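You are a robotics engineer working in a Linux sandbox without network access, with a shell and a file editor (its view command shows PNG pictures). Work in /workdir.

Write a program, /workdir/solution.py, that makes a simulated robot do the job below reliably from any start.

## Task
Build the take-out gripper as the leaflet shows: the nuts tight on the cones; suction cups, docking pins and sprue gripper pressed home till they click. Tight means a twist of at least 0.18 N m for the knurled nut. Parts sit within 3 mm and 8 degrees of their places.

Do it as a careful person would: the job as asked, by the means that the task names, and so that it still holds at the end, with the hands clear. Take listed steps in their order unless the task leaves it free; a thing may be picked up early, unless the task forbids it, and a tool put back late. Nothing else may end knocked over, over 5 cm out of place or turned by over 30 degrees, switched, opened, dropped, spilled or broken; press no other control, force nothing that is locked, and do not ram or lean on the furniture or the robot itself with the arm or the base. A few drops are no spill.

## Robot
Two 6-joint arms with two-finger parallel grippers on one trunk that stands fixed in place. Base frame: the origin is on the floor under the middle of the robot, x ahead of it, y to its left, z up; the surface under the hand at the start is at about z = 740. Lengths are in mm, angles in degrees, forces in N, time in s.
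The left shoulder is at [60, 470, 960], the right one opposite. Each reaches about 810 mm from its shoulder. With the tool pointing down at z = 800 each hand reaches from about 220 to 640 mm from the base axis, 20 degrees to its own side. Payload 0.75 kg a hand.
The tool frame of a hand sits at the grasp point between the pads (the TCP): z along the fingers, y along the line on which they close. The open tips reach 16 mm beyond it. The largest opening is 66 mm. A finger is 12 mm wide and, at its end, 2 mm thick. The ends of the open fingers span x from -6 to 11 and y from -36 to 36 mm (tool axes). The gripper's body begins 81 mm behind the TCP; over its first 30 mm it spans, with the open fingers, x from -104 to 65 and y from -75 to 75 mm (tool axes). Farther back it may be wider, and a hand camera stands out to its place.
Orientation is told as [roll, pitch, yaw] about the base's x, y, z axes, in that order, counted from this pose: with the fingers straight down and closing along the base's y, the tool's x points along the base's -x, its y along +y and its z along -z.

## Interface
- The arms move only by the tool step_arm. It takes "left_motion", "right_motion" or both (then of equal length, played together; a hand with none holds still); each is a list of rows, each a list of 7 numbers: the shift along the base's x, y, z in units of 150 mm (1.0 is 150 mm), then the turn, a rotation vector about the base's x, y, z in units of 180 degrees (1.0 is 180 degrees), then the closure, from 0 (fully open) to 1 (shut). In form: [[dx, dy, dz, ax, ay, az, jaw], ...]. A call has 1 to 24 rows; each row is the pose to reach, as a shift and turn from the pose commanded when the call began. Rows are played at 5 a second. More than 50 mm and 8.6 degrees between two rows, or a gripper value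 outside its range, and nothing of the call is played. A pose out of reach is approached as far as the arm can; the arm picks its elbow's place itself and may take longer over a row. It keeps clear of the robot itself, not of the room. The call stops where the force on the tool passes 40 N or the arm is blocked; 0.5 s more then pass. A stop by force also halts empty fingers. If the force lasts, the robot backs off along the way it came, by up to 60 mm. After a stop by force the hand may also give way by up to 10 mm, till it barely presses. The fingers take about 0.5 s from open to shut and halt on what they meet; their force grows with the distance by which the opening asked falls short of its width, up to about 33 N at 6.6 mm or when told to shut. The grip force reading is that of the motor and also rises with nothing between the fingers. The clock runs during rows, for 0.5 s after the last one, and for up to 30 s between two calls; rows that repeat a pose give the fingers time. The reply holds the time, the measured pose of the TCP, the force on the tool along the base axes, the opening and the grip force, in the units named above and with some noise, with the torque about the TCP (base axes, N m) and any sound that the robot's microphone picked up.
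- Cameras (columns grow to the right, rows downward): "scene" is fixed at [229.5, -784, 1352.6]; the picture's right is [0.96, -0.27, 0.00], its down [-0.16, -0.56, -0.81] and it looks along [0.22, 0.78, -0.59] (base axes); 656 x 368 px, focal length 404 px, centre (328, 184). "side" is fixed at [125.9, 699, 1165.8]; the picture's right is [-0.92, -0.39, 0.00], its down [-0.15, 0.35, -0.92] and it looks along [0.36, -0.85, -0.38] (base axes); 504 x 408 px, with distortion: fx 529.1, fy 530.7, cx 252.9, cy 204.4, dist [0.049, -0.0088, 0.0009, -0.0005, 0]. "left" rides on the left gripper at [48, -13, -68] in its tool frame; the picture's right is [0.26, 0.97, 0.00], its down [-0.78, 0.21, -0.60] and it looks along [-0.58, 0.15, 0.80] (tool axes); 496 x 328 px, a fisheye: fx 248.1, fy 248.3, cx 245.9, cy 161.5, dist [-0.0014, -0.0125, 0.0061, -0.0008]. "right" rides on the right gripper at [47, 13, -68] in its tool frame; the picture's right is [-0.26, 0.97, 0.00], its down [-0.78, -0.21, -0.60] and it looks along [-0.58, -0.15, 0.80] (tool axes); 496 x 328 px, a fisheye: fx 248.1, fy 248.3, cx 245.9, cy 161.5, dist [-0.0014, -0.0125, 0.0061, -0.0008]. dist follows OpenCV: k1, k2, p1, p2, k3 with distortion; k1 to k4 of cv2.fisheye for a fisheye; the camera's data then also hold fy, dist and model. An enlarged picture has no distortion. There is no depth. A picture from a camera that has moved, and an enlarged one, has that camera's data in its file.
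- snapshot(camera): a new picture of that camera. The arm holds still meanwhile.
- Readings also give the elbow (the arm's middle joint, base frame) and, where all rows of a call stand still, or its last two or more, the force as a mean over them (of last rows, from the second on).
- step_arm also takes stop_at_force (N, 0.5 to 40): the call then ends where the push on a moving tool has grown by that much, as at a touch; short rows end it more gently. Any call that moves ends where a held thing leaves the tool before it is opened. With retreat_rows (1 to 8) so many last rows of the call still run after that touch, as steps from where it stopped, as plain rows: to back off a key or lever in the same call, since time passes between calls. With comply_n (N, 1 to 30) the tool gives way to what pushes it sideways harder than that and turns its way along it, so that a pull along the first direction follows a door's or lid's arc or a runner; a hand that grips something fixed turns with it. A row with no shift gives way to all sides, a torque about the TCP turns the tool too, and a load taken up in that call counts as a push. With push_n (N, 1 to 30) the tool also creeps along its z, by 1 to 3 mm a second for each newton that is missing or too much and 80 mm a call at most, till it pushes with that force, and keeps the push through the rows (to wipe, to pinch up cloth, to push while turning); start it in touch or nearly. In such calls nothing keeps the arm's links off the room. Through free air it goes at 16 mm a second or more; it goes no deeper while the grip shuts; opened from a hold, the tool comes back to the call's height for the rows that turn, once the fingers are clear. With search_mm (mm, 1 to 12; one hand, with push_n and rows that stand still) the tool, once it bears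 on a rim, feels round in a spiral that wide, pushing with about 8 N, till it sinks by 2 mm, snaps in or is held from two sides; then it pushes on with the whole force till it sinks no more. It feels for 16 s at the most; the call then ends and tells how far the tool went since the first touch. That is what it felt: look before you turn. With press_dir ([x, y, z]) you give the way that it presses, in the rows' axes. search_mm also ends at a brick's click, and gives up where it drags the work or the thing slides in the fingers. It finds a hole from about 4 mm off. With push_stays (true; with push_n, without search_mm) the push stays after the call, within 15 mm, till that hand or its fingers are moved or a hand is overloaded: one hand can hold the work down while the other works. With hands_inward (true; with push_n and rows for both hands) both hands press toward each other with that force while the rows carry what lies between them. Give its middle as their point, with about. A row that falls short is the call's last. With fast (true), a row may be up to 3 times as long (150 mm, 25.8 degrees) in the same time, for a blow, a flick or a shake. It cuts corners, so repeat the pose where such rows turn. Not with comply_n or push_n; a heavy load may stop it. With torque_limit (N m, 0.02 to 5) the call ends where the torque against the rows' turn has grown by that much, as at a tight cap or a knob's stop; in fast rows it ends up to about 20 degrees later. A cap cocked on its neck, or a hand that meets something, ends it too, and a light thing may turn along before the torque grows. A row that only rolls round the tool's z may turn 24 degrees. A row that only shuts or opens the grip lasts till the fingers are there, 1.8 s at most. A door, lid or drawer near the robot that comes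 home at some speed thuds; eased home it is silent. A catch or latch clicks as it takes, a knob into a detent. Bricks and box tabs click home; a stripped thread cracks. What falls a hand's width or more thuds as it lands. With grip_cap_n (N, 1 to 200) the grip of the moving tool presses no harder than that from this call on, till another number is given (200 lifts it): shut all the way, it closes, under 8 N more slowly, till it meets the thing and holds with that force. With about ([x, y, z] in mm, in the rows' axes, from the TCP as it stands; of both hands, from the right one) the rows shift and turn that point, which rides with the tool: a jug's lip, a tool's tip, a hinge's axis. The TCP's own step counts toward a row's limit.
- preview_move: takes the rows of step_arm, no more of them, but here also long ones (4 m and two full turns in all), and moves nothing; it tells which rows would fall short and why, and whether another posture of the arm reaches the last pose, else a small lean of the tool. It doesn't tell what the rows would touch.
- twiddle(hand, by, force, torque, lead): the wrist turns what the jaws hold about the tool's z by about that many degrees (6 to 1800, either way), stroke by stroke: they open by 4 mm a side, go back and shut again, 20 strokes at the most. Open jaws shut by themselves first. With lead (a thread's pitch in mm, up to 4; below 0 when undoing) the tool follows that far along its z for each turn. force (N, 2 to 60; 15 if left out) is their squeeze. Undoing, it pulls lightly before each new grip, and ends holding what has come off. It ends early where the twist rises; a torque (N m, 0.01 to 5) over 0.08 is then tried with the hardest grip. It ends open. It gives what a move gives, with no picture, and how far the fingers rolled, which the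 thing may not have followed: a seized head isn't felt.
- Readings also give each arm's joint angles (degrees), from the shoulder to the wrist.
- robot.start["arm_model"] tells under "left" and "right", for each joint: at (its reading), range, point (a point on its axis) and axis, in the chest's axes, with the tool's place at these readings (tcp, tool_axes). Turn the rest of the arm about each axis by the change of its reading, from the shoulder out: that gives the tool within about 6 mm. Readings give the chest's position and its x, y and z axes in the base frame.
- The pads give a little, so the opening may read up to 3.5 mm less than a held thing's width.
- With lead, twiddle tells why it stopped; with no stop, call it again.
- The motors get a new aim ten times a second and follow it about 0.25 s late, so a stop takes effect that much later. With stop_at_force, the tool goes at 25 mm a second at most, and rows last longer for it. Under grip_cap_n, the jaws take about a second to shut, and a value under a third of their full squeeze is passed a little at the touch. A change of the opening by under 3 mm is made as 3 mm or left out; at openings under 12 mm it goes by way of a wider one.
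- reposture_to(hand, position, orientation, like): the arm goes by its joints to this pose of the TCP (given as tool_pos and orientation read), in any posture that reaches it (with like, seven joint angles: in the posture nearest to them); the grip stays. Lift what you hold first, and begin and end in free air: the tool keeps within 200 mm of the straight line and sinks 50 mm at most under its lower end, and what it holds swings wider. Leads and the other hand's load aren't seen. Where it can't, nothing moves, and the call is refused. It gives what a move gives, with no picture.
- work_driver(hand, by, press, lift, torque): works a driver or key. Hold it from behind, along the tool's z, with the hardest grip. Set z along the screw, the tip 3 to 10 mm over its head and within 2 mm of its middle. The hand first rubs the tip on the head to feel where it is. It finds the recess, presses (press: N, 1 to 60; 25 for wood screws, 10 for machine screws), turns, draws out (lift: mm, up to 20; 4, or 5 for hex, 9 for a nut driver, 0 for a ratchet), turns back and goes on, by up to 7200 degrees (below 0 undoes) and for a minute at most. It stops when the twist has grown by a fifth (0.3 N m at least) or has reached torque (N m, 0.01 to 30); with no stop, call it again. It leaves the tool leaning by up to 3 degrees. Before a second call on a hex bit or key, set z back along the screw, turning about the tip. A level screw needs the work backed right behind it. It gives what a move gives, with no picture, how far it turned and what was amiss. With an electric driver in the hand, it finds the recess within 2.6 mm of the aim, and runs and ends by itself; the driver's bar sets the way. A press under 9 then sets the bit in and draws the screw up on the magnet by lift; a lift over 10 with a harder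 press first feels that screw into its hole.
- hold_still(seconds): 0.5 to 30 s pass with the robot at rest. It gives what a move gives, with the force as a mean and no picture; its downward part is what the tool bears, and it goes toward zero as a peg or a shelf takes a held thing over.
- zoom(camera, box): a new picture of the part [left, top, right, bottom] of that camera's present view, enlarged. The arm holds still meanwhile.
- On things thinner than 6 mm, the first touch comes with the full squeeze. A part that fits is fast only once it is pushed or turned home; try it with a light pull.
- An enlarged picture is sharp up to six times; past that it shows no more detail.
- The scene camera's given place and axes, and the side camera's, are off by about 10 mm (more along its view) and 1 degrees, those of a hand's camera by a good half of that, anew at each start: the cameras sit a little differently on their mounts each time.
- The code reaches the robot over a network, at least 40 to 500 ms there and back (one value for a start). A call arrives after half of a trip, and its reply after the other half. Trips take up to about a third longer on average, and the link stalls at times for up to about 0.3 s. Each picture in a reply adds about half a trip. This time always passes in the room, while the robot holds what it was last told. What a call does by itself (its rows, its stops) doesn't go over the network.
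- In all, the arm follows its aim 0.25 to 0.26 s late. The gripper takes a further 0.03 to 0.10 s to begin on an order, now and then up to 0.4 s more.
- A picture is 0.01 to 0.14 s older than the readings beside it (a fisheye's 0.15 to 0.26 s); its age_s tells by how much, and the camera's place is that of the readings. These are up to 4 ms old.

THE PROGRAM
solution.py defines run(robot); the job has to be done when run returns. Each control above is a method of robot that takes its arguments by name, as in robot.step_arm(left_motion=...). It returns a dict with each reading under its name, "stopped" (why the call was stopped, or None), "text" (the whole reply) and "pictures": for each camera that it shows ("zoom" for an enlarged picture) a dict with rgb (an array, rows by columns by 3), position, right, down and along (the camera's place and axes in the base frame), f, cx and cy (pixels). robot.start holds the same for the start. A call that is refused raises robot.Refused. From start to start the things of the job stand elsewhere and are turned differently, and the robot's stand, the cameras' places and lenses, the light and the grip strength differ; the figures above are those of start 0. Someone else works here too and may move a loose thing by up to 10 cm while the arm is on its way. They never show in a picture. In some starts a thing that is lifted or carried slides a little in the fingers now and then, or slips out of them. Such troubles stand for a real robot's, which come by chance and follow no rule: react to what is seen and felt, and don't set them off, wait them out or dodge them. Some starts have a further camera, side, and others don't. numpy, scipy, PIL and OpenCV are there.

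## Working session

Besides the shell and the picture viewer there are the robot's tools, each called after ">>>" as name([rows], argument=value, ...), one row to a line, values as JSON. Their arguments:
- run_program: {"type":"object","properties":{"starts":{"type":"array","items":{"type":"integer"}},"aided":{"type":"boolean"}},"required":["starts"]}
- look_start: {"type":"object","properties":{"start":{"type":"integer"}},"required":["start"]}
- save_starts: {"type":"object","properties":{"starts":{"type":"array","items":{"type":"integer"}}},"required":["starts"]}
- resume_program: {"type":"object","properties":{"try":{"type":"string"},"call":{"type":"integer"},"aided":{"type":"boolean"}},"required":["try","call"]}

Start 0 reads:
time_s: 0.0
left_tool_pos: [318.7, 153.2, 1067.4]
left_orientation: [0.9, 0.8, -0.2]
left_contact_force: [-0.4, 0.0, -0.3]
left_ft_torque: [0.03, -0.01, 0.03]
left_finger_gap: 66.1
left_grip_force: 0.0
left_joint angles: [50.7, 10.7, 0.0, 74.8, 0.1, 95.7, 50.5]
left_elbow: [132.0, 381.0, 1244.1]
right_tool_pos: [366.3, -200.1, 1025.6]
right_orientation: [-0.8, 0.9, 0.4]
right_contact_force: [-0.5, 0.1, 0.1]
right_ft_torque: [0.02, -0.06, 0.0]
right_finger_gap: 66.1
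right_grip_force: 0.1
right_joint angles: [41.4, 10.5, 0.0, 83.1, 0.0, 87.7, 41.0]
right_elbow: [144.8, -395.1, 1243.9]
chest position: [0.0, -0.0, 960.1]
chest axes: [[1.0, 0.0, 0.0], [0.0, 1.0, 0.0], [0.0, 0.0, 1.0]]
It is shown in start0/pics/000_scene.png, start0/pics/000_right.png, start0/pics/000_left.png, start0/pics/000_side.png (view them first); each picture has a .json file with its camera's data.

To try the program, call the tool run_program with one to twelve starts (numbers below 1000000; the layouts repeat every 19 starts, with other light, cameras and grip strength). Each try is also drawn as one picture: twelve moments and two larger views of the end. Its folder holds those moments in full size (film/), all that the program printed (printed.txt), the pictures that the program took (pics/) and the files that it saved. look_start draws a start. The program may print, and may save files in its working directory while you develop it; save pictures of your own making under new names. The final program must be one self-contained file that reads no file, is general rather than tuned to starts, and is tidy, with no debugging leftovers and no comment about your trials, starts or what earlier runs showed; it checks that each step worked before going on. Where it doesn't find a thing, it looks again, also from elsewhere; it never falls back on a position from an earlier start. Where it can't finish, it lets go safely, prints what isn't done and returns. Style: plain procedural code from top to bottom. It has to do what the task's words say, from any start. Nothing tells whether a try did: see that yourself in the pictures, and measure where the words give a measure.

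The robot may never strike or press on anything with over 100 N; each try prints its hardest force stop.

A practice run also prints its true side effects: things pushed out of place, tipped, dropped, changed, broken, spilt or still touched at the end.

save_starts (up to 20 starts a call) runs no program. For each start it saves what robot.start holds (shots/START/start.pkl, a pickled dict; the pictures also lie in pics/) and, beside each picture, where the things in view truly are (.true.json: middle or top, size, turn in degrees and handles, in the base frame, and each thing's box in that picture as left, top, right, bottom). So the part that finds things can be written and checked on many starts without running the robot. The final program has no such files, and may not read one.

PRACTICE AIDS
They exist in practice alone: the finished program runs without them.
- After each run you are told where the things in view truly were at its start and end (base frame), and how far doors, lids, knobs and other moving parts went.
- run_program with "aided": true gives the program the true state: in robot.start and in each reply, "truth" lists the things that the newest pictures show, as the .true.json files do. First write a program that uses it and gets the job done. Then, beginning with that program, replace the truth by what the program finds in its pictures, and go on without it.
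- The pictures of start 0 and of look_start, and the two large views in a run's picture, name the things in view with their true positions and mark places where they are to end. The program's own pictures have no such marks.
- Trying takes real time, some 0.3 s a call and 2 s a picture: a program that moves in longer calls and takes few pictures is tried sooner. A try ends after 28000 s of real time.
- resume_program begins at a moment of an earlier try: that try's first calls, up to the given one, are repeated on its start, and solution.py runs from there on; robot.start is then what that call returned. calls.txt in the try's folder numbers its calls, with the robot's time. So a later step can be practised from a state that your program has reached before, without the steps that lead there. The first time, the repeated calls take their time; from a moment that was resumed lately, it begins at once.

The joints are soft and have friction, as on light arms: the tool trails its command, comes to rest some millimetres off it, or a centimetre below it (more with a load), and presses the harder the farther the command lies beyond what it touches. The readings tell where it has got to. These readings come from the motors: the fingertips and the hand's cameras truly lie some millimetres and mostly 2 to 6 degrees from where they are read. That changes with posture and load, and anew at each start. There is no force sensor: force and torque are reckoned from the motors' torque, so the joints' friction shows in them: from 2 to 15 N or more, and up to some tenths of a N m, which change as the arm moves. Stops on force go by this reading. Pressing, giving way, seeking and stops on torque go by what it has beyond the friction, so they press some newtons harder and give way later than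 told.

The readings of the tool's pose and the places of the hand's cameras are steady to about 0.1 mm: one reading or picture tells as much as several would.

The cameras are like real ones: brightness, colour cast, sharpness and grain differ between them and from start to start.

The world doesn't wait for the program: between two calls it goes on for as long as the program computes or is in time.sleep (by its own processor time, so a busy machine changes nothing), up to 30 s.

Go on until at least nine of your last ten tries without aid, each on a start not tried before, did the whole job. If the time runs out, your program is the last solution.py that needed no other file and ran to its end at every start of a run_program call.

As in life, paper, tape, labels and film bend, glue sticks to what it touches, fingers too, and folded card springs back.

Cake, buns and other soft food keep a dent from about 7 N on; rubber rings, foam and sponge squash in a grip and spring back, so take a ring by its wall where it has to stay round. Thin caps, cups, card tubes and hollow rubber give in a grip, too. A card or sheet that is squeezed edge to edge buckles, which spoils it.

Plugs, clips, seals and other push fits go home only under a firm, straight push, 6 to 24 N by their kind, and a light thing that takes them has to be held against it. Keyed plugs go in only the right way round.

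```bash
cd /workdir; ls -laR . | head -50; cat start0/pics/*.json; nproc; free -g; python3 -V
```

```text
.:
total 16
drwxr-xr-x  4 agent agent 4096 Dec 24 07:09 .
drwxr-xr-x 22 root  root  4096 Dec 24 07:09 ..
drwxr-xr-x  2 agent agent 4096 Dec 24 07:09 pics
drwxr-xr-x  3 agent agent 4096 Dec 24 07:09 start0

./pics:
total 8
drwxr-xr-x 2 agent agent 4096 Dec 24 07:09 .
drwxr-xr-x 4 agent agent 4096 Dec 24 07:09 ..

./start0:
total 12
drwxr-xr-x 3 agent agent 4096 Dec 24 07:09 .
drwxr-xr-x 4 agent agent 4096 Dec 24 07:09 ..
drwxr-xr-x 2 agent agent 4096 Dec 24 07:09 pics

./start0/pics:
total 1156
drwxr-xr-x 2 agent agent   4096 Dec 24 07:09 .
drwxr-xr-x 3 agent agent   4096 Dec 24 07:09 ..
-rw-r--r-- 1 agent agent    274 Jan  1  1970 000_left.json
-rw-r--r-- 1 agent agent 220342 Jan  1  1970 000_left.png
-rw-r--r-- 1 agent agent    275 Jan  1  1970 000_right.json
-rw-r--r-- 1 agent agent 277654 Jan  1  1970 000_right.png
-rw-r--r-- 1 agent agent    196 Jan  1  1970 000_scene.json
-rw-r--r-- 1 agent agent 345465 Jan  1  1970 000_scene.png
-rw-r--r-- 1 agent agent    273 Jan  1  1970 000_side.json
-rw-r--r-- 1 agent agent 308941 Jan  1  1970 000_side.png
{"position": [272.0, 139.6, 1134.9], "right": [-0.2535, 0.9671, 0.0193], "down": [0.7852, 0.1939, 0.5882], "along": [0.5651, 0.1642, -0.8085], "f": 248.1, "cx": 245.9, "cy": 161.5, "fy": 248.3, "dist": [-0.0014, -0.0125, 0.0061, -0.0008], "model": "fisheye", "age_s": 0.208}{"position": [319.3, -185.9, 1093.9], "right": [0.2488, 0.9684, -0.018], "down": [0.787, -0.1913, 0.5865], "along": [0.5645, -0.1601, -0.8097], "f": 248.1, "cx": 245.9, "cy": 161.5, "fy": 248.3, "dist": [-0.0014, -0.0125, 0.0061, -0.0008], "model": "fisheye", "age_s": 0.166}{"position": [229.5, -784.0, 1352.6], "right": [0.9629, -0.2697, 0.0], "down":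 [-0.158, -0.5641, -0.8105], "along": [0.2186, 0.7804, -0.5858], "f": 403.8, "cx": 328.0, "cy": 184.0, "age_s": 0.097}{"position": [125.9, 699.0, 1165.8], "right": [-0.9206, -0.3906, 0.0], "down": [-0.1492, 0.3517, -0.9242], "along": [0.361, -0.8507, -0.382], "f": 529.1, "cx": 252.9, "cy": 204.4, "fy": 530.7, "dist": [0.049, -0.0088, 0.0009, -0.0005, 0], "model": "radial", "age_s": 0.092}2
               total        used        free      shared  buff/cache   available
Mem:               3           0           3           0           0           3
Swap:              0           0           0
Python 3.13.15
```

View /workdir/start0/pics/000_scene.png

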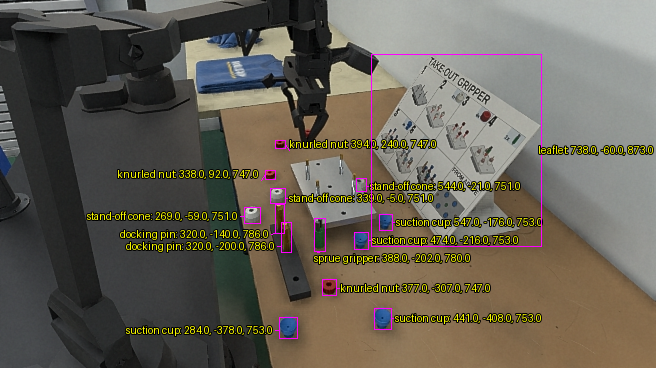

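View /workdir/start0/pics/000_right.png

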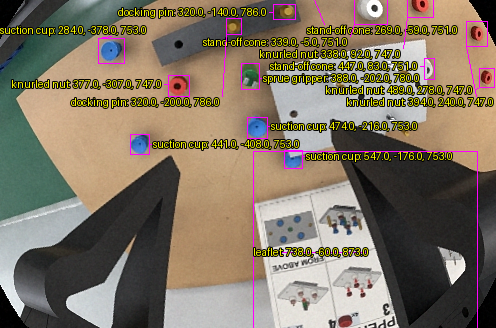

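View /workdir/start0/pics/000_left.png

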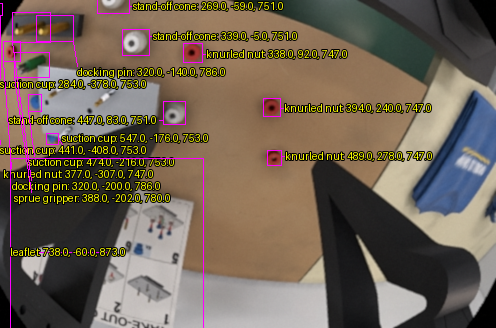

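View /workdir/start0/pics/000_side.png

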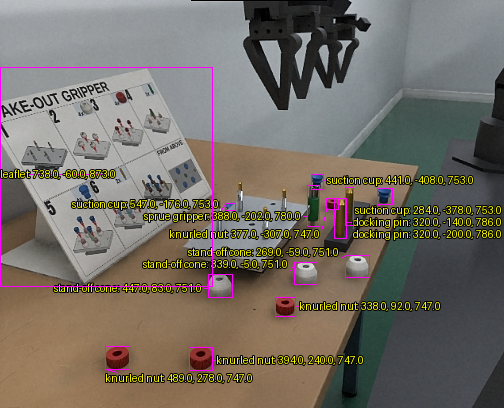

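>>> save_starts(starts=[0,1,2,3,4,5,6,7,8,9,10,11,12,13,14,15,16,17,18])

```text
shots/0: start.pkl, pics/000_scene.true.json, pics/000_right.true.json, pics/000_left.true.json, pics/000_side.true.json
shots/1: start.pkl, pics/000_scene.true.json, pics/000_right.true.json, pics/000_left.true.json, pics/000_side.true.json
shots/2: start.pkl, pics/000_scene.true.json, pics/000_right.true.json, pics/000_left.true.json, pics/000_side.true.json
shots/3: start.pkl, pics/000_scene.true.json, pics/000_right.true.json, pics/000_left.true.json, pics/000_side.true.json
shots/4: start.pkl, pics/000_scene.true.json, pics/000_right.true.json, pics/000_left.true.json, pics/000_side.true.json
shots/5: start.pkl, pics/000_scene.true.json, pics/000_right.true.json, pics/000_left.true.json, pics/000_side.true.json
shots/6: start.pkl, pics/000_scene.true.json, pics/000_right.true.json, pics/000_left.true.json, pics/000_side.true.json
shots/7: start.pkl, pics/000_scene.true.json, pics/000_right.true.json, pics/000_left.true.json, pics/000_side.true.json
shots/8: start.pkl, pics/000_scene.true.json, pics/000_right.true.json, pics/000_left.true.json, pics/000_side.true.json
shots/9: start.pkl, pics/000_scene.true.json, pics/000_right.true.json, pics/000_left.true.json, pics/000_side.true.json
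shots/10: start.pkl, pics/000_scene.true.json, pics/000_right.true.json, pics/000_left.true.json, pics/000_side.true.json
shots/11: start.pkl, pics/000_scene.true.json, pics/000_right.true.json, pics/000_left.true.json, pics/000_side.true.json
shots/12: start.pkl, pics/000_scene.true.json, pics/000_right.true.json, pics/000_left.true.json, pics/000_side.true.json
shots/13: start.pkl, pics/000_scene.true.json, pics/000_right.true.json, pics/000_left.true.json, pics/000_side.true.json
shots/14: start.pkl, pics/000_scene.true.json, pics/000_right.true.json, pics/000_left.true.json, pics/000_side.true.json
shots/15: start.pkl, pics/000_scene.true.json, pics/000_right.true.json, pics/000_left.true.json, pics/000_side.true.json
shots/16: start.pkl, pics/000_scene.true.json, pics/000_right.true.json, pics/000_left.true.json, pics/000_side.true.json
shots/17: start.pkl, pics/000_scene.true.json, pics/000_right.true.json, pics/000_left.true.json, pics/000_side.true.json
shots/18: start.pkl, pics/000_scene.true.json, pics/000_right.true.json, pics/000_left.true.json, pics/000_side.true.json
```

```bash
cd /workdir; ls -R shots | head -40; cat shots/0/pics/*scene.true.json; pip list 2>/dev/null
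```

```text
shots:
0
1
10
11
12
13
14
15
16
17
18
2
3
4
5
6
7
8
9

shots/0:
pics
start.pkl

shots/0/pics:
000_left.json
000_left.png
000_left.true.json
000_right.json
000_right.png
000_right.true.json
000_scene.json
000_scene.png
000_scene.true.json
000_side.json
000_side.png
000_side.true.json

shots/1:
{"time_s": 0.0, "things": [{"name": "stand-off cone", "centre": [544.0, -21.0, 751.0], "size": [36.0, 34.0, 22.0], "yaw": 9.0, "tilt": 0, "foot_top_z": [740.0, 762.0], "box": [356, 178, 366, 191]}, {"name": "stand-off cone", "centre": [269.0, -59.0, 751.0], "size": [36.0, 34.0, 22.0], "yaw": -110.0, "tilt": 0, "foot_top_z": [740.0, 762.0], "box": [244, 207, 260, 223]}, {"name": "stand-off cone", "centre": [339.0, -5.0, 751.0], "size": [36.0, 34.0, 22.0], "yaw": 125.0, "tilt": 0, "foot_top_z": [740.0, 762.0], "box": [270, 188, 285, 203]}, {"name": "stand-off cone", "centre": [447.0, 83.0, 751.0], "size": [36.0, 34.0, 22.0], "yaw": 43.0, "tilt": 0, "foot_top_z": [740.0, 762.0]}, {"name": "knurled nut", "centre": [338.0, 92.0, 747.0], "size": [27.0, 26.0, 14.0], "yaw": 1.0, "tilt": 0, "foot_top_z": [740.0, 754.0], "box": [265, 170, 275, 179]}, {"name": "suction cup", "centre": [284.0, -378.0, 753.0], "size": [29.0, 28.0, 26.0], "yaw": 76.0, "tilt": 0, "foot_top_z": [740.0, 766.0], "box": [279, 317, 297, 338]}, {"name": "knurled nut", "centre": [489.0, 278.0, 747.0], "size": [27.0, 26.0, 14.0], "yaw": -138.0, "tilt": 0, "foot_top_z": [740.0, 754.0]}, {"name": "suction cup", "centre": [441.0, -408.0, 753.0], "size": [29.0, 28.0, 26.0], "yaw": -148.0, "tilt": 0, "foot_top_z": [740.0, 766.0], "box": [374, 308, 391, 329]}, {"name": "knurled nut", "centre": [394.0, 240.0, 747.0], "size": [27.0, 26.0, 14.0], "yaw": -170.0, "tilt": 0, "foot_top_z": [740.0, 754.0], "box": [275, 140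, 285, 148]}, {"name": "suction cup", "centre": [474.0, -216.0, 753.0], "size": [29.0, 28.0, 26.0], "yaw": 97.0, "tilt": 0, "foot_top_z": [740.0, 766.0], "box": [354, 232, 368, 249]}, {"name": "knurled nut", "centre": [377.0, -307.0, 747.0], "size": [27.0, 26.0, 14.0], "yaw": -78.0, "tilt": 0, "foot_top_z": [740.0, 754.0], "box": [322, 279, 336, 295]}, {"name": "suction cup", "centre": [547.0, -176.0, 753.0], "size": [29.0, 28.0, 26.0], "yaw": 80.0, "tilt": 0, "foot_top_z": [740.0, 766.0], "box": [379, 214, 392, 230]}, {"name": "docking pin", "centre": [320.0, -140.0, 786.0], "size": [16.0, 16.0, 83.0], "yaw": -90.0, "tilt": 0, "foot_top_z": [745.0, 828.0], "box": [275, 204, 284, 233]}, {"name": "docking pin", "centre": [320.0, -200.0, 786.0], "size": [16.0, 16.0, 83.0], "yaw": -90.0, "tilt": 0, "foot_top_z": [745.0, 828.0], "box": [281, 222, 291, 252]}, {"name": "sprue gripper", "centre": [388.0, -202.0, 780.0], "size": [22.0, 22.0, 81.0], "yaw": -132.0, "tilt": 0, "foot_top_z": [740.0, 821.0], "box": [314, 218, 325, 251]}, {"name": "leaflet", "centre": [738.0, -60.0, 873.0], "size": [420.0, 193.0, 265.0], "yaw": -91.0, "tilt": 0, "foot_top_z": [740.0, 1005.0], "box": [371, 54, 541, 246]}]}
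```

```bash
cd /workdir; cat > /tmp/a.py <<'E'
import pickle, json, numpy as np
d=pickle.load(open('shots/0/start.pkl','rb'))
for k,v in d.items():
    if k=='pictures':
        for c,p in v.items(): print(c,{a:(b.shape if a=='rgb' else b) for a,b in p.items()})
    else: print(k,v)
for s in range(19):
    d=pickle.load(open(f'shots/{s}/start.pkl','rb'))
    print(s,list(d['pictures']),d['left_tool_pos'],d['right_tool_pos'],d['chest position'] if 'chest position' in d else '', d['pictures']['scene']['position'], d['pictures'].get('side',{}).get('position'))
E
python3 /tmp/a.py; python3 -c "import cv2,scipy,numpy;print(cv2.__version__,scipy.__version__,numpy.__version__)"; python3 -c "import torch" ; python3 -c "import matplotlib"; python3 -c "import sklearn"; which gcc g++
```

```text
stopped None
text time_s: 0.0
left_tool_pos: [318.7, 153.2, 1067.4]
left_orientation: [0.9, 0.8, -0.2]
left_contact_force: [-0.4, 0.0, -0.3]
left_ft_torque: [0.03, -0.01, 0.03]
left_finger_gap: 66.1
left_grip_force: 0.0
left_joint angles: [50.7, 10.7, 0.0, 74.8, 0.1, 95.7, 50.5]
left_elbow: [132.0, 381.0, 1244.1]
right_tool_pos: [366.3, -200.1, 1025.6]
right_orientation: [-0.8, 0.9, 0.4]
right_contact_force: [-0.5, 0.1, 0.1]
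right_ft_torque: [0.02, -0.06, 0.0]
right_finger_gap: 66.1
right_grip_force: 0.1
right_joint angles: [41.4, 10.5, 0.0, 83.1, 0.0, 87.7, 41.0]
right_elbow: [144.8, -395.1, 1243.9]
chest position: [0.0, -0.0, 960.1]
chest axes: [[1.0, 0.0, 0.0], [0.0, 1.0, 0.0], [0.0, 0.0, 1.0]]
time_s 0.0
left_tool_pos [318.7, 153.2, 1067.4]
left_orientation [0.9, 0.8, -0.2]
left_contact_force [-0.4, 0.0, -0.3]
left_ft_torque [0.03, -0.01, 0.03]
left_finger_gap 66.1
left_grip_force 0.0
left_joint angles [50.7, 10.7, 0.0, 74.8, 0.1, 95.7, 50.5]
left_elbow [132.0, 381.0, 1244.1]
right_tool_pos [366.3, -200.1, 1025.6]
right_orientation [-0.8, 0.9, 0.4]
right_contact_force [-0.5, 0.1, 0.1]
right_ft_torque [0.02, -0.06, 0.0]
right_finger_gap 66.1
right_grip_force 0.1
right_joint angles [41.4, 10.5, 0.0, 83.1, 0.0, 87.7, 41.0]
right_elbow [144.8, -395.1, 1243.9]
chest position [0.0, -0.0, 960.1]
chest axes [[1.0, 0.0, 0.0], [0.0, 1.0, 0.0], [0.0, 0.0, 1.0]]
scene {'position': array([ 229.5, -784. , 1352.6]), 'right': array([ 0.9629, -0.2697,  0.    ]), 'down': array([-0.158 , -0.5641, -0.8105]), 'along': array([ 0.2186,  0.7804, -0.5858]), 'f': 403.8, 'cx': 328.0, 'cy': 184.0, 'age_s': 0.097, 'rgb': (368, 656, 3)}
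right {'position': array([ 319.3, -185.9, 1093.9]), 'right': array([ 0.2488,  0.9684, -0.018 ]), 'down': array([ 0.787 , -0.1913,  0.5865]), 'along': array([ 0.5645, -0.1601, -0.8097]), 'f': 248.1, 'cx': 245.9, 'cy': 161.5, 'fy': 248.3, 'dist': array([-0.0014, -0.0125,  0.0061, -0.0008]), 'model': 'fisheye', 'age_s': 0.166, 'rgb': (328, 496, 3)}
left {'position': array([ 272. ,  139.6, 1134.9]), 'right': array([-0.2535,  0.9671,  0.0193]), 'down': array([0.7852, 0.1939, 0.5882]), 'along': array([ 0.5651,  0.1642, -0.8085]), 'f': 248.1, 'cx': 245.9, 'cy': 161.5, 'fy': 248.3, 'dist': array([-0.0014, -0.0125,  0.0061, -0.0008]), 'model': 'fisheye', 'age_s': 0.208, 'rgb': (328, 496, 3)}
side {'position': array([ 125.9,  699. , 1165.8]), 'right': array([-0.9206, -0.3906,  0.    ]), 'down': array([-0.1492,  0.3517, -0.9242]), 'along': array([ 0.361 , -0.8507, -0.382 ]), 'f': 529.1, 'cx': 252.9, 'cy': 204.4, 'fy': 530.7, 'dist': array([ 0.049 , -0.0088,  0.0009, -0.0005,  0.    ]), 'model': 'radial', 'age_s': 0.092, 'rgb': (408, 504, 3)}
arm_model {'left': {'at': [50.73, 10.73, 0.0, 74.84, 0.1, 95.72, 50.49], 'range': [[-175.0, 175.0], [-104.0, 70.0], [0.0, 0.0], [2.0, 178.0], [-175.0, 175.0], [-105.0, 126.0], [-175.0, 175.0]], 'point': [[60.0, 470.0, -48.0], [60.0, 470.0, 0.0], [60.0, 470.0, 0.0], [132.4, 381.5, 283.7], [258.6, 227.1, 299.1], [321.7, 149.9, 306.9], [320.1, 151.6, 202.2]], 'axis': [[0.0, 0.0, -1.0], [0.7742, 0.6329, 0.0], [0.0, 0.0, 0.0], [0.7742, 0.6329, 0.0], [-0.631, 0.7719, -0.0774], [0.7743, 0.6328, -0.0017], [0.0155, -0.0164, 0.9997]], 'slides': [False, False, False, False, False, False, False], 'tcp': [318.7, 153.2, 107.2], 'tool_axes': [[-0.9999, 0.0035, 0.0148], [0.0037, 0.9999, 0.0163], [-0.0147, 0.0164, -0.9998]]}, 'right': {'at': [41.37, 10.5, 0.0,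 83.1, 0.04, 87.66, 40.96], 'range': [[-175.0, 175.0], [-104.0, 70.0], [0.0, 0.0], [2.0, 178.0], [-175.0, 175.0], [-105.0, 126.0], [-175.0, 175.0]], 'point': [[60.0, -470.0, -48.1], [60.0, -470.0, 0.0], [60.0, -470.0, 0.0], [145.0, -395.2, 284.1], [294.8, -263.2, 271.5], [369.6, -197.3, 265.3], [367.9, -198.7, 160.5]], 'axis': [[0.0, 0.0, 1.0], [-0.661, 0.7504, 0.0], [0.0, 0.0, 0.0], [-0.661, 0.7504, 0.0], [0.7489, 0.6597, -0.0629], [-0.6609, 0.7504, 0.0007], [-0.017, -0.0141, -0.9998]], 'slides': [False, False, False, False, False, False, False], 'tcp': [366.3, -200.1, 65.6], 'tool_axes': [[-0.9998, -0.0063, 0.0163], [-0.0065, 0.9999, -0.014], [-0.0162, -0.0141, -0.9998]]}}
0 ['scene', 'right', 'left', 'side'] [318.7, 153.2, 1067.4] [366.3, -200.1, 1025.6] [0.0, -0.0, 960.1] [ 229.5 -784.  1352.6] [ 125.9  699.  1165.8]
1 ['scene', 'right', 'left', 'side'] [379.4, 382.7, 1040.1] [287.0, -12.9, 1035.3] [-0.1, 0.2, 960.1] [ 704.4 -266.8 1526.4] [ 249.6  921.6 1179.9]
2 ['scene', 'right', 'left', 'side'] [369.2, 310.0, 1044.8] [286.7, -20.2, 1063.8] [-0.0, 0.3, 959.9] [ 602.6 -326.7 1644.6] [-270.7 -486.4 1191. ]
3 ['scene', 'right', 'left', 'side'] [376.3, 180.4, 994.9] [334.9, -110.4, 1023.9] [0.1, 0.1, 959.9] [   61.8 -1064.6  1561.4] [ 171.4  810.6 1096.3]
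4 ['scene', 'right', 'left', 'side'] [338.8, 100.7, 994.1] [317.0, -156.1, 1061.6] [-0.0, 0.0, 960.0] [ 818.6  134.6 1617. ] [  95.1  675.8 1204.1]
5 ['scene', 'right', 'left', 'side'] [330.6, 125.0, 1027.2] [376.4, -178.7, 994.8] [0.1, -0.1, 959.9] [ 700.6  371.8 1634.3] [   11.  -1083.5  1332.3]
6 ['scene', 'right', 'left', 'side'] [315.2, 160.3, 1032.6] [331.6, -120.5, 994.4] [0.1, 0.2, 960.1] [-102.4  369.5 1555.1] [ 151.   746.4 1110.7]
7 ['scene', 'right', 'left', 'side'] [308.2, 173.8, 1069.4] [347.1, -58.2, 1019.9] [0.1, 0.1, 960.0] [ 243.2 -608.  1403.2] [ -31.3  729.2 1202. ]
8 ['scene', 'right', 'left', 'side'] [344.9, 74.9, 993.7] [355.8, -218.7, 1068.8] [0.1, -0.0, 960.1] [  87.9 -730.1 1371.1] [ -156.9 -1501.6  1375.9]
9 ['scene', 'right', 'left', 'side'] [259.0, 130.3, 1089.3] [317.0, -156.5, 1018.5] [-0.0, -0.3, 960.0] [ 335.  -743.4 1432.9] [  107.6 -1473.5  1602.4]
10 ['scene', 'right', 'left', 'side'] [270.9, 101.8, 1064.8] [336.6, -102.8, 994.4] [-0.0, 0.0, 959.9] [ 559.   625.9 1409.4] [ 264.3 -816.6 1204.1]
11 ['scene', 'right', 'left', 'side'] [334.9, 112.8, 994.4] [327.2, -132.4, 995.5] [-0.2, -0.0, 960.1] [ 123.2 -671.1 1375.1] [  -47.9 -1457.6  1420. ]
12 ['scene', 'right', 'left', 'side'] [284.5, 52.1, 1070.8] [297.3, -191.7, 1093.0] [-0.0, 0.0, 959.9] [ 120.3 -699.2 1564.2] [ 296.9 1095.8 1202.2]
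13 ['scene', 'right', 'left', 'side'] [344.1, 80.1, 994.0] [352.6, -224.4, 1075.9] [0.0, 0.1, 960.0] [ 270.6 -782.6 1460.5] [  191.8 -1286.3  1126.1]
14 ['scene', 'right', 'left', 'side'] [372.6, 188.3, 995.2] [334.6, -112.3, 994.7] [-0.1, 0.0, 959.9] [ 554.7 -957.  1711.3] [ 125.8 -807.4 1248.2]
15 ['scene', 'right', 'left', 'side'] [308.4, 173.3, 1086.2] [273.9, -91.7, 1054.7] [0.0, 0.0, 959.9] [ 407.8  596.3 1488.5] [  32.5 1387.4 1486.2]
16 ['scene', 'right', 'left', 'side'] [319.5, 152.9, 1056.1] [344.8, -70.0, 1018.5] [-0.1, -0.1, 959.9] [ 316.4 -694.  1364. ] [  21.7  810.2 1298. ]
17 ['scene', 'right', 'left', 'side'] [410.8, 314.7, 1072.9] [349.5, -35.6, 993.3] [0.1, -0.1, 959.9] [ 749.3  472.4 1535.1] [ 138.  -759.9 1294.4]
18 ['scene', 'right', 'left', 'side'] [343.2, 239.8, 1098.5] [336.9, -105.5, 994.9] [-0.0, 0.1, 960.0] [-257.9 -370.6 1924.6] [-303.4 -442.9 1229.2]
4.12.0 1.16.1 2.3.5Traceback (most recent call last):
  File "<string>", line 1, in <module>
    import torch
ModuleNotFoundError: No module named 'torch'
Traceback (most recent call last):
  File "<string>", line 1, in <module>
    import matplotlib
ModuleNotFoundError: No module named 'matplotlib'
Traceback (most recent call last):
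  File "<string>", line 1, in <module>
    import sklearn
ModuleNotFoundError: No module named 'sklearn'
which: no gcc in (/usr/local/sbin:/usr/local/bin:/usr/sbin:/usr/bin:/sbin:/bin)
which: no g++ in (/usr/local/sbin:/usr/local/bin:/usr/sbin:/usr/bin:/sbin:/bin)
```

```bash
cd /workdir; mkdir -p v; cat > /tmp/a.py <<'E'
import cv2, numpy as np
ims=[cv2.imread(f'shots/{s}/pics/000_scene.png') for s in range(19)]
ims=[cv2.resize(i,(656,368)) for i in ims]
ims.append(ims[0]*0);ims.append(ims[0]*0)
cv2.imwrite('v/a.png',np.vstack([np.hstack(ims[i*3:i*3+3]) for i in range(4)]))
cv2.imwrite('v/b.png',np.vstack([np.hstack(ims[i*3:i*3+3]) for i in range(4,7)]))
E
python3 /tmp/a.py
```

```text
(no output)
```

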